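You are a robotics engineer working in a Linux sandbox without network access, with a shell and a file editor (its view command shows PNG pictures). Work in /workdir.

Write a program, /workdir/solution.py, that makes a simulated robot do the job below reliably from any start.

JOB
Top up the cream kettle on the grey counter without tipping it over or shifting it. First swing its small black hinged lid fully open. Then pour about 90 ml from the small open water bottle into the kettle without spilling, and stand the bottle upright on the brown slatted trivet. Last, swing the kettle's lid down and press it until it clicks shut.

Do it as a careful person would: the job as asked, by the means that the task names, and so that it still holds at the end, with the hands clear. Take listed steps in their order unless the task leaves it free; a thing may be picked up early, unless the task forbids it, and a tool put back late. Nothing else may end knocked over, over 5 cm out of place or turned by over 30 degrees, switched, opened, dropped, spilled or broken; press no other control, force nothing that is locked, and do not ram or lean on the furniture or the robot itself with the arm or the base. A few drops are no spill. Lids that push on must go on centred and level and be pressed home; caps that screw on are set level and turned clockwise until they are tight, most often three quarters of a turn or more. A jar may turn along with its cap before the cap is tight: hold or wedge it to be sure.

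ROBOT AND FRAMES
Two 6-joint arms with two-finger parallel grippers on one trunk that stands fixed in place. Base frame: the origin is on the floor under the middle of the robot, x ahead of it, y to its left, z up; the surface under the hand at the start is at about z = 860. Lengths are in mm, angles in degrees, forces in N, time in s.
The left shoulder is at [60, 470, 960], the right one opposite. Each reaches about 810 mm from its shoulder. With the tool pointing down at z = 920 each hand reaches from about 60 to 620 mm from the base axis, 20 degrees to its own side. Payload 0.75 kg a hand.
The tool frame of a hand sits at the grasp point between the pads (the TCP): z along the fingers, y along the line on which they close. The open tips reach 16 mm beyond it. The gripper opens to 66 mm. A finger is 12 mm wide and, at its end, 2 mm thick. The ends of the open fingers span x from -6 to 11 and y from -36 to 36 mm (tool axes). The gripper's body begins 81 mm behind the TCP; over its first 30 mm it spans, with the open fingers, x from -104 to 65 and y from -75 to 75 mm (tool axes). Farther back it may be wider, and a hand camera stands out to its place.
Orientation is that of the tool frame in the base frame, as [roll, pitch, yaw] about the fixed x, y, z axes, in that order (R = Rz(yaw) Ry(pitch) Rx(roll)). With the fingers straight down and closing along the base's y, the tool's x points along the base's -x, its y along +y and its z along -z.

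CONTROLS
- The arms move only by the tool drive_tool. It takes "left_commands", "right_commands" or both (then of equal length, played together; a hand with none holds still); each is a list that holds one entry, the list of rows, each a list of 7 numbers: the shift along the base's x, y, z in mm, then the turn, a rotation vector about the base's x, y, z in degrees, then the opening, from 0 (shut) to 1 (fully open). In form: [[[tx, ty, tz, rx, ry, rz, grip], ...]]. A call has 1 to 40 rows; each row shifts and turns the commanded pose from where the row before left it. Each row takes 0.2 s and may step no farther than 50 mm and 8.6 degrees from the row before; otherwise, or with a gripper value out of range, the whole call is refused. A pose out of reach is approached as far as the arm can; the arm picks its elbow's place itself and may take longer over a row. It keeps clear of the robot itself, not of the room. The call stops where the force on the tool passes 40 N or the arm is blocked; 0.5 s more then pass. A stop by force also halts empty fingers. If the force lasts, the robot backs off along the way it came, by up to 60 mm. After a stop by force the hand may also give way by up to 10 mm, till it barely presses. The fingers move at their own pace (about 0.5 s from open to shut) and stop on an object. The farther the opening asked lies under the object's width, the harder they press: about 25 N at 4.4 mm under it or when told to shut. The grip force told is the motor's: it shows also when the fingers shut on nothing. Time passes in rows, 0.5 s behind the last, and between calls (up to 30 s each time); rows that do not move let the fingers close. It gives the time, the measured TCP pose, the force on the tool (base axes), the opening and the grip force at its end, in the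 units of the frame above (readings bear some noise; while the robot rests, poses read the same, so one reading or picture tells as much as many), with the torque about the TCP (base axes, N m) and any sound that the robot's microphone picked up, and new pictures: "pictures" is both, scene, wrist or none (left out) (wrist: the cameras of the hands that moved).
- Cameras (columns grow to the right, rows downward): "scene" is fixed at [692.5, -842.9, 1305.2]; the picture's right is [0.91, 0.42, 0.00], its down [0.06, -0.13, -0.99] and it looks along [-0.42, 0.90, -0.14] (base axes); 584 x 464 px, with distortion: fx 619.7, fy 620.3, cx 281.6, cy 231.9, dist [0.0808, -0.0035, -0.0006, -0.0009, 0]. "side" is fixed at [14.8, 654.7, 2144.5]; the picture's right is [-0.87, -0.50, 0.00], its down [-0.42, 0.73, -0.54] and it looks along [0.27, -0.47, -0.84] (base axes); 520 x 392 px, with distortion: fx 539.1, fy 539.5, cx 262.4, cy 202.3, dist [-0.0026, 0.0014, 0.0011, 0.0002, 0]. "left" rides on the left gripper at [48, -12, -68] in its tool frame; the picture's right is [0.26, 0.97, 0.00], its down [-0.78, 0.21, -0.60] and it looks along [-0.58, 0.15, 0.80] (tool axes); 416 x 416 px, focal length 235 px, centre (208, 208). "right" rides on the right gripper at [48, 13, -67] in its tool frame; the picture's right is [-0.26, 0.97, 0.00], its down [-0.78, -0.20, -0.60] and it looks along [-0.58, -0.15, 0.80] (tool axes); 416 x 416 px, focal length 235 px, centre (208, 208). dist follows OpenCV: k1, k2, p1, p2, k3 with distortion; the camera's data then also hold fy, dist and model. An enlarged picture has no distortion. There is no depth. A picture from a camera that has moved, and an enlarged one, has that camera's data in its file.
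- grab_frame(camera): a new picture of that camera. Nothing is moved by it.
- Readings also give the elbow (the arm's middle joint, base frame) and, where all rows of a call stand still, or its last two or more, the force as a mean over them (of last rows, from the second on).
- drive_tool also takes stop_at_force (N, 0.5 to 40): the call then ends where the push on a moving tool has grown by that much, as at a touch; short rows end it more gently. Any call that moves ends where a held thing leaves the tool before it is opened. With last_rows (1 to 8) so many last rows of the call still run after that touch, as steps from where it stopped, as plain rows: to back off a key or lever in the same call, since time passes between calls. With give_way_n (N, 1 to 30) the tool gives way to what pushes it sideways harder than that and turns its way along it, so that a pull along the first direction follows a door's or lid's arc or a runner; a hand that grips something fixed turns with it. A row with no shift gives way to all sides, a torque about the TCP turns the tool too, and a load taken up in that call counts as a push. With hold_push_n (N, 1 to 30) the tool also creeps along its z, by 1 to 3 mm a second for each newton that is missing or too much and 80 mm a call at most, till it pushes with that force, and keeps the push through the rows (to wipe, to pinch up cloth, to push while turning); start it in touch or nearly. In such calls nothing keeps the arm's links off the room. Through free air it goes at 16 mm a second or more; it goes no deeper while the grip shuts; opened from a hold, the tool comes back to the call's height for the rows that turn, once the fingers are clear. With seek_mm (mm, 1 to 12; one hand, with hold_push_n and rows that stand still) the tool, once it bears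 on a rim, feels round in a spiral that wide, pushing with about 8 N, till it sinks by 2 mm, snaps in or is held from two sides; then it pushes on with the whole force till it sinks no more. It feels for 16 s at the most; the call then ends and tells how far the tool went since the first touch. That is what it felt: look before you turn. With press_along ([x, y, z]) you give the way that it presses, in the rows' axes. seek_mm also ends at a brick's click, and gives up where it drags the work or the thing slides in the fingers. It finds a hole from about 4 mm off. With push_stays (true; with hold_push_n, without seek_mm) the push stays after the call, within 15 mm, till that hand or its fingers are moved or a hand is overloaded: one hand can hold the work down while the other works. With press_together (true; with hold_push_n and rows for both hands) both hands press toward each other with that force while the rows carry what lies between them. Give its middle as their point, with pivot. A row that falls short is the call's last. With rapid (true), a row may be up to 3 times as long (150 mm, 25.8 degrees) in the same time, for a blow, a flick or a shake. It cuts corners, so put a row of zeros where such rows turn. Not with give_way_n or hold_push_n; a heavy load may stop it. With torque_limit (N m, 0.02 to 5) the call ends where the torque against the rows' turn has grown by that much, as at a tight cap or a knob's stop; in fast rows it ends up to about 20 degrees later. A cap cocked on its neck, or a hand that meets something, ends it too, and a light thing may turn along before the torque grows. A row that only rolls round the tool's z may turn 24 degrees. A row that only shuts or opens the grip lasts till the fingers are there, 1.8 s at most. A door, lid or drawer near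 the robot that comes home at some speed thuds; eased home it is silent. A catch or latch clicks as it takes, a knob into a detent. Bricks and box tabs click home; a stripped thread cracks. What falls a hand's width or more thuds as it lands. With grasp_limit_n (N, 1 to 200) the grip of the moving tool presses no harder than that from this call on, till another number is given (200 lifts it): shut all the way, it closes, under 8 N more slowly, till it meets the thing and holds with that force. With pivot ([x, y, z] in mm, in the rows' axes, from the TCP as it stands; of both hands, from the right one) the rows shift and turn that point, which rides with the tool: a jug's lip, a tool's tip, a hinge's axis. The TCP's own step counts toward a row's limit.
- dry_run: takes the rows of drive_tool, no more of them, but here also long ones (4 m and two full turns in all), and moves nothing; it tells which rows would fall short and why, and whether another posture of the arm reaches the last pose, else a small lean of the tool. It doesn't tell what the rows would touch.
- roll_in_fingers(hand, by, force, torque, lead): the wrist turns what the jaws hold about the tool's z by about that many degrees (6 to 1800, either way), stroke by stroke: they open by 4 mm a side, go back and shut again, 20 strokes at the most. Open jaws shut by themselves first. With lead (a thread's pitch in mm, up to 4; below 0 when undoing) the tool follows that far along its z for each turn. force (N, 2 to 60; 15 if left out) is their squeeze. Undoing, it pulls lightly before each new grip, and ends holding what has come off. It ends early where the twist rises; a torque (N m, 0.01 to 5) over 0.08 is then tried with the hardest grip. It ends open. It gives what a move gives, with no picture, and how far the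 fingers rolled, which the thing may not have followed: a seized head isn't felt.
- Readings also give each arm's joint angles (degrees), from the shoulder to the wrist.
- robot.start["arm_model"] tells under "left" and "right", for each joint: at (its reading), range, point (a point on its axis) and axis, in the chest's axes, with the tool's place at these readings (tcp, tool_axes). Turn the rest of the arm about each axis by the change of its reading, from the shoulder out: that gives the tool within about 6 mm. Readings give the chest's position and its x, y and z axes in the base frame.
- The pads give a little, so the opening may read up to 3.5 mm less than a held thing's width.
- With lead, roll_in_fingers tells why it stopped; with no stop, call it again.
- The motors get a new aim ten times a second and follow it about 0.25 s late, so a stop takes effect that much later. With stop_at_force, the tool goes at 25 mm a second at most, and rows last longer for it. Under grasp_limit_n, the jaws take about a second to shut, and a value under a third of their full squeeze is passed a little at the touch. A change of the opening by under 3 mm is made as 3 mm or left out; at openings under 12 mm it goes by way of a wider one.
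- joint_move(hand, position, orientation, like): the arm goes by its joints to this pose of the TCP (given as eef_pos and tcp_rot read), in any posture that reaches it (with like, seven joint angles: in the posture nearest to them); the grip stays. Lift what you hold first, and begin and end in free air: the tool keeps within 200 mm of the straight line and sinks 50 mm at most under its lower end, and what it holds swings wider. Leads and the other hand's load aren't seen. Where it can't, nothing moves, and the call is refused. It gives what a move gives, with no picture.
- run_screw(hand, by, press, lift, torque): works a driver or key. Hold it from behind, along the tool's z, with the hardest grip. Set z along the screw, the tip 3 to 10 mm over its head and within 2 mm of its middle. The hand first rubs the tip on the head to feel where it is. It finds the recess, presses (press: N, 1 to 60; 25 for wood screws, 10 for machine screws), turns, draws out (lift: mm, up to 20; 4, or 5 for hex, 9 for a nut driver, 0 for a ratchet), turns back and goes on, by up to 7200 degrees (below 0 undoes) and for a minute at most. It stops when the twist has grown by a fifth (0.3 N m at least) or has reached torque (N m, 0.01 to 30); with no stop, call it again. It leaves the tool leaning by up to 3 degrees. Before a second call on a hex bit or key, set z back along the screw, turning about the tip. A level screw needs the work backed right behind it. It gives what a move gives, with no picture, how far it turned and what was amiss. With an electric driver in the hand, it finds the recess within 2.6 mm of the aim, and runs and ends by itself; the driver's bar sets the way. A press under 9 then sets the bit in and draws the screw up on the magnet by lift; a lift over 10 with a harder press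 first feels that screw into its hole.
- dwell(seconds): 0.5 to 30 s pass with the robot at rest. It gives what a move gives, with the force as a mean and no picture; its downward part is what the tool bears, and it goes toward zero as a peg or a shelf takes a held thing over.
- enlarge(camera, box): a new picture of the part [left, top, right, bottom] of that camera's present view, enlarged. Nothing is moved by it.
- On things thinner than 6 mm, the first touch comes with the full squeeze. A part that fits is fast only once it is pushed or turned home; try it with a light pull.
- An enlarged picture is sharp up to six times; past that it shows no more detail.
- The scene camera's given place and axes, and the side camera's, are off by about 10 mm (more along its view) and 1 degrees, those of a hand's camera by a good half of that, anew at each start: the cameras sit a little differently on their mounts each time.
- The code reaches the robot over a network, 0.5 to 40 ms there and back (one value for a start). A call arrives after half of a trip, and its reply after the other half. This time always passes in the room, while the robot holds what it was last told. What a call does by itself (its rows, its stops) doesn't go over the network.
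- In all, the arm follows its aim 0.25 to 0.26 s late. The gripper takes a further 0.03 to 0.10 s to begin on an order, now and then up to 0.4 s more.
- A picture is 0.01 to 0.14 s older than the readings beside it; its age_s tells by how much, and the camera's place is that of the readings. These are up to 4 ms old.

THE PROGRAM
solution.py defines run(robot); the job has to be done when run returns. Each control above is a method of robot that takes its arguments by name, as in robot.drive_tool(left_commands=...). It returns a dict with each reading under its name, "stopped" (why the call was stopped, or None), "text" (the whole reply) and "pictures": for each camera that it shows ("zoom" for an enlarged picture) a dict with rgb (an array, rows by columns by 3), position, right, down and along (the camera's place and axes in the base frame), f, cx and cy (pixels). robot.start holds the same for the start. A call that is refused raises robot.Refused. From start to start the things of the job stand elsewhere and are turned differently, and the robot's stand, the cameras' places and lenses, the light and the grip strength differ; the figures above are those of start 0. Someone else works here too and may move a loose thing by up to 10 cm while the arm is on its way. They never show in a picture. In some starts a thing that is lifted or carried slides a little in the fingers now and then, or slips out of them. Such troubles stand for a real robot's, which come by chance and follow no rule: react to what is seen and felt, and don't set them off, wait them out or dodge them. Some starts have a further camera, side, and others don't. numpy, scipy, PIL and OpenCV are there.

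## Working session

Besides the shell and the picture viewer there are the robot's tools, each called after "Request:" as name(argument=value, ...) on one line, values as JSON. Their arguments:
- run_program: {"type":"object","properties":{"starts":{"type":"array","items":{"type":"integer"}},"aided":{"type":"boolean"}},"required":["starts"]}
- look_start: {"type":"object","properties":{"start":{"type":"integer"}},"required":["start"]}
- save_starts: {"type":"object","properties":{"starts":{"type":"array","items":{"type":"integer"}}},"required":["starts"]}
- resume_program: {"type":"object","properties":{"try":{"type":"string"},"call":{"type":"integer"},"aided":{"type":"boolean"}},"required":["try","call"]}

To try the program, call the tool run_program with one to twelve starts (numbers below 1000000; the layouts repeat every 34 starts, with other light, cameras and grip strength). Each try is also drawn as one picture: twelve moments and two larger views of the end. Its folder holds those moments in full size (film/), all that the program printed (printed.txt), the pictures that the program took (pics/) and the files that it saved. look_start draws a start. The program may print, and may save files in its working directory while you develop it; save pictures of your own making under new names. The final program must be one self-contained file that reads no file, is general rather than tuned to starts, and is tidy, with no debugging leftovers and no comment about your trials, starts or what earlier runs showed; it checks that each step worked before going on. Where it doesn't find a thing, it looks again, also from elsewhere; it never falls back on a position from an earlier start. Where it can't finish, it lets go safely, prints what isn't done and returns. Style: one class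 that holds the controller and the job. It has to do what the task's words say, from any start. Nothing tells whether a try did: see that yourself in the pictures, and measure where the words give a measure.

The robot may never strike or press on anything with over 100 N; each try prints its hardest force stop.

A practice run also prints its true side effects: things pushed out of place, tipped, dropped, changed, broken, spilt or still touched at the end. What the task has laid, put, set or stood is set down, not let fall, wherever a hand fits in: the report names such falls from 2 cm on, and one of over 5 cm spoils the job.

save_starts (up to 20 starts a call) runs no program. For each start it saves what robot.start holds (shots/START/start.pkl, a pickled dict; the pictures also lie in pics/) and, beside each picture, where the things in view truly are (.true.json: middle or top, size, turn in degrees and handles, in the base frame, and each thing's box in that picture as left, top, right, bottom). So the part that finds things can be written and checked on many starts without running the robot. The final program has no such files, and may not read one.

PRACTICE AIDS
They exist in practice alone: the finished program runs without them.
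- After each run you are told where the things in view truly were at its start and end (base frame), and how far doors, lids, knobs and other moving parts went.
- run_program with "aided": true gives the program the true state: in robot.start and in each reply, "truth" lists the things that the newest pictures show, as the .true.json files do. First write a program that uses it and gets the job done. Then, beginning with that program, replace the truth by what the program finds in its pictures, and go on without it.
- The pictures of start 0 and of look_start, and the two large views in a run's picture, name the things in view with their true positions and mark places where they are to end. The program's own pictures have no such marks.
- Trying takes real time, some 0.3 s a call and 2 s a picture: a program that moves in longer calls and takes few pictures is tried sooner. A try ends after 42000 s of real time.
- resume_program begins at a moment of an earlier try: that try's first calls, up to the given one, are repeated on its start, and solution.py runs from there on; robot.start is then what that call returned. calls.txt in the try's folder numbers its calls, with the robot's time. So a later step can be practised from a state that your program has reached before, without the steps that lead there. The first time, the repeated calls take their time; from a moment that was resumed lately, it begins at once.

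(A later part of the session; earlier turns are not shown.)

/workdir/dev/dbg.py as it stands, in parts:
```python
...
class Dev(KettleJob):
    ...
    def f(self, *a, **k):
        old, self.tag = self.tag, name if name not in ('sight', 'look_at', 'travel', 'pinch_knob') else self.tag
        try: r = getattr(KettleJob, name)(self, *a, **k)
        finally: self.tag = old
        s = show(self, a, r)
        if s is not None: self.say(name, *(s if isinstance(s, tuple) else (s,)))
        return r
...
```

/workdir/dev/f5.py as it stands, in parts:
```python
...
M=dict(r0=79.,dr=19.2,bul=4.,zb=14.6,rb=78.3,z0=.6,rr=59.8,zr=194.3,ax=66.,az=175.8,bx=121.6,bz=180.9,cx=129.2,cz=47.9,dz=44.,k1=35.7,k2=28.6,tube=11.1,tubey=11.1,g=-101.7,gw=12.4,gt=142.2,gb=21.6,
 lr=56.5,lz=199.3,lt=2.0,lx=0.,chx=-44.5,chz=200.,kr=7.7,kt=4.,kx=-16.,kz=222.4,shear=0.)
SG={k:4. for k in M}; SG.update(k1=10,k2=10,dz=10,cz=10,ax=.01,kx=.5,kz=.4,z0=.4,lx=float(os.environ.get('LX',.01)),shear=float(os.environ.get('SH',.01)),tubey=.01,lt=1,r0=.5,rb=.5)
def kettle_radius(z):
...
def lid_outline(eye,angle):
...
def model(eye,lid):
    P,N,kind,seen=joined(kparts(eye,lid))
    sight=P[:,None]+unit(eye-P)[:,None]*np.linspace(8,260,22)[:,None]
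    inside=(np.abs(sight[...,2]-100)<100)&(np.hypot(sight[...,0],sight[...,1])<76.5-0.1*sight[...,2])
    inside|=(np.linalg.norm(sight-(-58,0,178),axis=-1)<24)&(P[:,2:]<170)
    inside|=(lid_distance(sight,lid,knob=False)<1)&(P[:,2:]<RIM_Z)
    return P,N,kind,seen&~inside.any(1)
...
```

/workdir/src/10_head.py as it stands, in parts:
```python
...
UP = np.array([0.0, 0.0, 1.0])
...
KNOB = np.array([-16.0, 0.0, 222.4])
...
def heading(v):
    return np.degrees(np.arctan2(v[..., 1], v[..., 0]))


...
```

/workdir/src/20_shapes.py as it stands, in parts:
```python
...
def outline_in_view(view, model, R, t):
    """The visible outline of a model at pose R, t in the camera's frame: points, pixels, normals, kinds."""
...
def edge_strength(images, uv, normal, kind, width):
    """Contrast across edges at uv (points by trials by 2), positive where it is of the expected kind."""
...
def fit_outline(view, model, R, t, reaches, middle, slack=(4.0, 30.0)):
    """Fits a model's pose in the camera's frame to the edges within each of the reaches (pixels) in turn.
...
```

View /tmp/m.png

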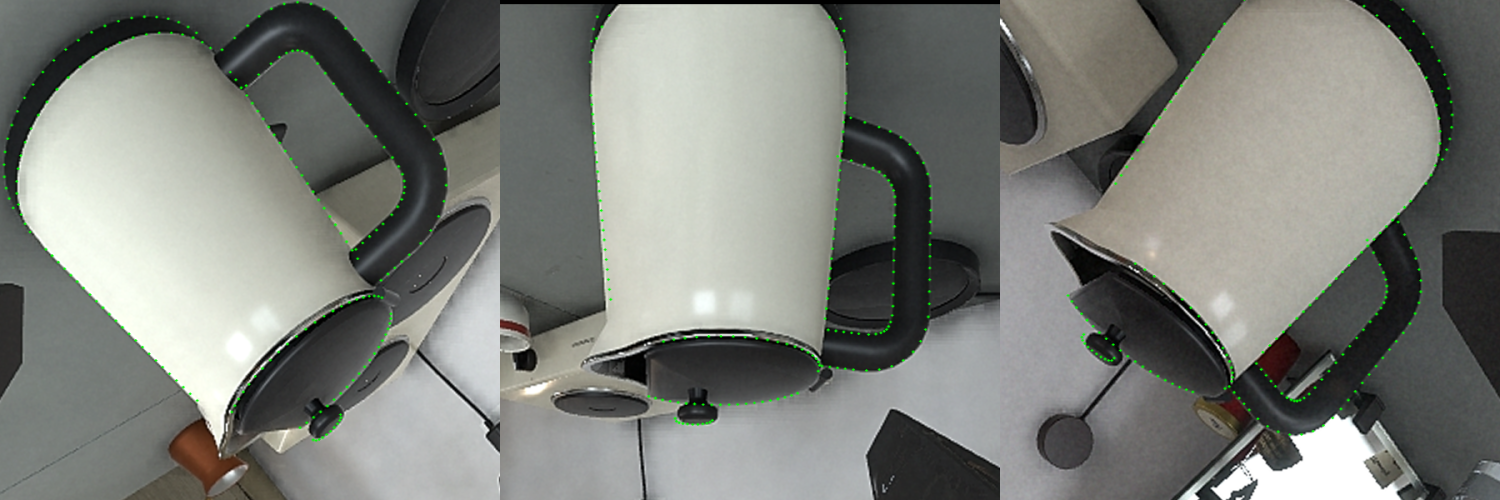

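```bash
cd /workdir; python3 - <<'E'
s=open('dev/f5.py').read()
s=s.replace("SG={k:4.","M.update(r0=79.5,dr=20.2,bul=3.8,zb=13.8,rb=79.2,z0=.3,rr=59.4,zr=192.5,az=175.7,bx=120.9,bz=180.4,cx=128.7,cz=46,dz=34.3,gb=31.3,lr=57.2,lz=197.7,lt=1.4,chx=-43,chz=198.7,kr=7.7,kt=3.6,kz=219.5,kx=-15)\nSG={k:4.")
s=s.replace("kx=.5,kz=.4","kx=3,kz=3,kt=.03,kr=1")
s+='''
pickle.dump(M,open('/tmp/M.pkl','wb'))
def est(w,part):
    v=w['v']; f=fit_outline(v,partial(body),w['R'],w['t'],(4,3,2,2),160*UP,(3,20))
    if not f: return np.nan,0
    r=[]
    for angle in np.arange(-3,7,.25):
        X,uv,n,k=outline_in_view(v,partial(lid_outline,angle=angle),f['R'],f['t'])
        if len(X)<8: return np.nan,0
        r.append((np.tanh(edge_strength(v['images'],uv[:,None],n,k,1.0)/30).mean(),angle))
    return max(r)[::-1]
def body(eye):
    P,N,k,s=model(eye,0.); n=len(lid_outline(eye,0.)[0]); s[-n:]=False; return P,N,k,s
for w in V:
    eye=-w['R'].T@w['t']; el=np.degrees(np.arctan2(eye[2]-200,np.hypot(*eye[:2])))
    if w['lid']<10 and np.linalg.norm(eye-KNOB)>200 and el<40: print(w['name'][:3],w['tag'][:1],'el %.0f az %.0f d %.0f'%(el,heading(eye),np.linalg.norm(eye-KNOB)),w['lid'],'%.2f %.2f'%est(w,0),end=' | ')
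'''
open('dev/f5.py','w').write(s)
E
python3 dev/f5.py
```

```text
235 views
0 0.742; 1 0.788; 2 0.8; 3 0.812; 4 0.82; 5 0.82; 6 0.819; 7 0.819; 8 0.817; {'r0': 79.5, 'dr': 20.2, 'bul': 3.1, 'zb': 13.1, 'rb': 79.3, 'z0': -0.2, 'rr': 59.2, 'zr': 192.6, 'ax': 66.0, 'az': 174.8, 'bx': 120.8, 'bz': 179.6, 'cx': 128.6, 'cz': 44.8, 'dz': 33.3, 'k1': 35.2, 'k2': 29.4, 'tube': 10.9, 'tubey': 11.1, 'g': -102.2, 'gw': 12.2, 'gt': 142.6, 'gb': 31.0, 'lr': 57.4, 'lz': 196.4, 'lt': 1.2, 'lx': -0.0, 'chx': -42.3, 'chz': 197.6, 'kr': 8.0, 'kt': 3.6, 'kx': -12.7, 'kz': 219.1, 'shear': -0.0}
008  el 26 az -84 d 371 -0.0 0.75 0.73 | 008  el 1 az -98 d 366 -0.0 1.00 0.76 | 008  el 10 az -85 d 399 -0.0 -0.75 0.99 | 008  el 8 az -111 d 551 -0.0 -0.50 0.29 | 008  el 39 az 22 d 276 -0.0 0.50 0.62 | 008  el 21 az 5 d 302 -0.0 -1.00 0.64 | 008  el 17 az -39 d 231 -0.0 -0.75 0.78 | 009  el 39 az 21 d 274 -0.0 0.75 0.63 | 009  el 21 az 6 d 300 -0.0 -0.75 0.61 | 009  el 17 az -39 d 231 -0.0 -0.75 0.81 | 009  el 21 az -39 d 297 -0.0 -0.25 0.84 | 010  el 39 az 21 d 274 -0.0 0.75 0.63 | 010  el 21 az 6 d 299 -0.0 -0.75 0.61 | 010  el 17 az -39 d 230 -0.0 -0.75 0.75 | 011  el 2 az -177 d 219 -0.0 nan 0.00 | 011  el 16 az -164 d 200 -0.0 3.00 0.84 | 011  el 39 az 21 d 274 -0.0 0.50 0.63 | 011  el 21 az 6 d 299 -0.0 -0.75 0.60 | 011  el 17 az -40 d 230 -0.0 -0.75 0.77 | 011  el 22 az 22 d 433 -0.0 nan 0.00 | 011  el 25 az 18 d 390 -0.0 -1.25 0.84 | 011  el 36 az 5 d 202 -0.0 -0.75 0.70 | 011  el 25 az 48 d 382 -0.0 -1.75 0.61 | 011  el 9 az 33 d 410 -0.0 -1.00 0.93 | 013  el 2 az -178 d 219 -0.0 nan 0.00 | 013  el 17 az -164 d 201 -0.0 2.00 0.83 | 013  el 39 az 21 d 275 -0.0 0.50 0.63 | 013  el 21 az -8 d 298 -0.0 -1.00 0.57 | 013  el 8 az 21 d 412 -0.0 -1.75 1.00 | 013  el 9 az 21 d 411 -0.0 -2.25 1.00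 | 013  el 22 az 22 d 433 -0.0 nan 0.00 | 013  el 25 az 18 d 390 -0.0 -1.25 0.81 | 013  el 37 az 5 d 202 -0.0 -0.50 0.63 | 013  el 25 az 48 d 383 -0.0 -1.75 0.57 | 013  el 9 az 33 d 408 -0.0 -1.00 0.91 | 014  el 2 az -178 d 219 -0.0 nan 0.00 | 014  el 17 az -164 d 201 -0.0 0.50 0.76 | 014  el 22 az 22 d 433 -0.0 nan 0.00 | 014  el 25 az 18 d 390 -0.0 -1.25 0.81 | 014  el 38 az 4 d 201 -0.0 0.75 0.63 | 014  el 25 az 48 d 383 -0.0 -1.75 0.56 | 014  el 9 az 33 d 408 -0.0 -0.75 0.93 | 015  el 26 az -145 d 356 -0.0 -1.50 0.54 | 015  el 9 az -142 d 393 -0.0 -0.75 0.99 | 015  el 20 az -115 d 206 -0.0 nan 0.00 | 015  el -0 az -40 d 265 -0.0 -0.50 0.55 | 015  el 10 az -41 d 407 -0.0 0.00 0.98 | 015  el 26 az -145 d 354 -0.0 -2.00 0.36 | 015  el 11 az -142 d 392 -0.0 0.00 0.96 | 015  el 24 az -115 d 272 -0.0 1.00 0.48 | 015  el 1 az -41 d 259 -0.0 -0.75 0.30 | 015  el 0 az -41 d 259 -0.0 -0.50 0.28 | 015  el 26 az -145 d 355 -0.0 -1.50 0.50 | 015  el 10 az -142 d 392 -0.0 0.25 1.00 | 015  el 23 az -115 d 272 -0.0 1.50 0.52 | 015  el 0 az -41 d 263 -0.0 -0.50 0.47 | 015  el 10 az -42 d 407 -0.0 -0.50 0.97 | 016  el 2 az -178 d 220 -0.0 nan 0.00 | 016  el 17 az -164 d 201 -0.0 2.00 0.81 | 016  el 0 az -38 d 252 -0.0 -1.00 0.78 | 017 s el 31 az -180 d 406 -0.0 -3.00 0.46 | 017 s el 17 az 171 d 361 -0.0 -2.00 0.61 | 017 s el 33 az 172 d 270 -0.0 -3.00 0.35 | 017 s el 15 az 74 d 539 -0.0 -2.00 0.40 | 017 s el 26 az 74 d 414 -0.0 1.00 0.83 | 017 s el 14 az 62 d 547 -0.0 -1.75 0.58 | 017 s el 17 az 39 d 579 -0.0 -0.75 0.62 | 017 s el 13 az 49 d 404 -0.0 -2.00 0.69 | 017 s el 7 az 62 d 318 -0.0 nan 0.00 | 017 m el 15 az 133 d 239 2.9 3.25 1.00 | 017 m el 15 az 98 d 249 -0.0 0.00 0.87 | 017 s el 29 az -38 d 473 -0.0 1.75 0.87 | 017 s el 17 az -58 d 368 -0.0 -2.00 0.62 | 017 s el 36 az -43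 d 288 -0.0 -0.50 0.52 | 017 s el 25 az -140 d 421 -0.0 -2.25 0.37 | 017 s el 27 az -152 d 516 -0.0 -1.50 0.77 | 017 s el 22 az 164 d 319 -0.0 -3.00 0.56 | 017 s el 25 az -139 d 375 -0.0 nan 0.00 | 017 s el 11 az -136 d 419 -0.0 nan 0.00 | 017 s el 7 az -127 d 495 -0.0 nan 0.00 | 017 s el 5 az -155 d 456 -0.0 0.25 1.00 | 017 s el 8 az -140 d 516 -0.0 1.00 1.00 | 017 s el 19 az -150 d 406 -0.0 -2.25 0.46 | 017 m el 16 az -90 d 249 2.9 3.25 0.90 | 017 m el 17 az -92 d 245 -0.0 0.00 0.83 | 022 s el 31 az 179 d 406 -0.0 0.50 0.36 | 022 s el 17 az 171 d 367 -0.0 -1.75 0.54 | 022 s el 33 az 172 d 275 -0.0 -3.00 0.30 | 022 s el 14 az 74 d 545 -0.0 -2.00 0.49 | 022 s el 10 az 109 d 338 -0.0 -0.75 1.00 | 022 s el 32 az 97 d 316 -0.0 nan 0.00 | 022 s el 18 az 29 d 565 -0.0 -2.50 0.64 | 022 s el 9 az 55 d 807 -0.0 0.50 0.74 | 022 s el 4 az 40 d 489 -0.0 nan 0.00 | 022 m el 14 az 133 d 241 2.8 2.75 0.99 | 022 m el 16 az 109 d 316 2.8 2.75 0.75 | 022 m el 16 az 97 d 408 2.8 3.50 0.74 | 022 m el 16 az 73 d 416 2.8 2.25 0.52 | 022 m el 16 az 97 d 322 -0.0 -0.50 0.69 | 022 s el 29 az 84 d 465 -0.0 nan 0.00 | 022 s el 19 az 131 d 379 -0.0 0.00 0.53 | 022 s el 36 az 80 d 371 -0.0 -3.00 0.34 | 022 s el 16 az 101 d 394 -0.0 -0.50 0.73 | 022 s el 14 az 28 d 548 -0.0 -0.50 0.93 | 022 s el 14 az 5 d 552 -0.0 -2.50 0.64 | 022 s el 26 az 4 d 536 -0.0 -0.50 0.81 | 022 s el 15 az 17 d 550 -0.0 -2.25 0.93 | 022 s el 16 az 6 d 619 -0.0 nan 0.00 | 022 s el 9 az 7 d 918 -0.0 nan 0.00 | 022 s el 5 az 1 d 733 -0.0 -3.00 0.53 | 022 m el 16 az 102 d 405 2.8 3.25 0.83 | 023 s el 29 az 84 d 465 -0.0 nan 0.00 | 023 s el 19 az 131 d 380 -0.0 0.25 0.47 | 023 s el 36 az 80 d 371 -0.0 -3.00 0.33 | 023 s el 16 az 101 d 394 -0.0 0.50 0.71 | 023 s el 14 az 28 d 550 -0.0 -0.50 0.92 | 023 s el 14 az 5 d 551 -0.0 -2.75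 0.60 | 023 s el 27 az 4 d 535 -0.0 -1.50 0.81 | 023 s el 15 az 17 d 551 -0.0 -2.00 0.96 | 023 s el 17 az 6 d 620 -0.0 nan 0.00 | 023 s el 9 az 7 d 918 -0.0 nan 0.00 | 023 s el 5 az 1 d 737 -0.0 -3.00 0.61 | 023 s el 19 az 135 d 376 -0.0 0.50 0.58 | 023 s el 23 az 133 d 390 -0.0 1.25 0.48 | 023 s el 18 az 124 d 391 -0.0 0.75 0.67 | 023 s el 31 az 122 d 309 -0.0 4.25 0.28 | 023 s el 28 az 60 d 500 -0.0 1.25 0.84 | 023 s el 15 az 60 d 522 -0.0 -0.50 0.77 | 023 s el 27 az 73 d 391 -0.0 -1.50 0.37 | 023 s el 14 az 47 d 524 -0.0 -2.00 0.90 | 023 s el 23 az 28 d 577 -0.0 -0.75 0.63 | 023 s el 30 az 70 d 340 -0.0 0.50 0.52 | 023 s el 7 az 71 d 573 -0.0 nan 0.00 | 023 s el 9 az 43 d 630 -0.0 -0.25 0.92 | 023 s el 8 az 63 d 448 -0.0 0.50 0.98 | 023 s el 13 az 48 d 406 -0.0 nan 0.00 | 023 c el -4 az 35 d 395 -0.0 nan 0.00 | 023 c el -4 az 31 d 344 -0.0 nan 0.00 | 023 c el -8 az 46 d 348 -0.0 nan 0.00 | 023 c el -10 az 41 d 367 -0.0 nan 0.00 | 023 s el 36 az 25 d 385 -0.0 0.25 0.58 | 023 s el 15 az 2 d 333 -0.0 -1.50 0.81 | 023 s el 27 az -84 d 523 -0.0 0.00 0.67 | 023 s el 15 az -96 d 540 -0.0 -1.75 0.71 | 023 s el 26 az -120 d 517 -0.0 0.00 0.39 | 023 s el 14 az -132 d 537 -0.0 -1.25 0.46 | 023 s el 27 az -77 d 391 -0.0 nan 0.00 | 023 s el 25 az -96 d 413 -0.0 0.75 0.65 | 023 s el 2 az -90 d 621 -0.0 0.50 0.97 | 023 s el 10 az -97 d 557 -0.0 -1.25 0.50 | 023 s el 24 az -126 d 452 -0.0 -3.00 0.29 | 023 s el 23 az -108 d 354 -0.0 1.00 0.33 | 
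```

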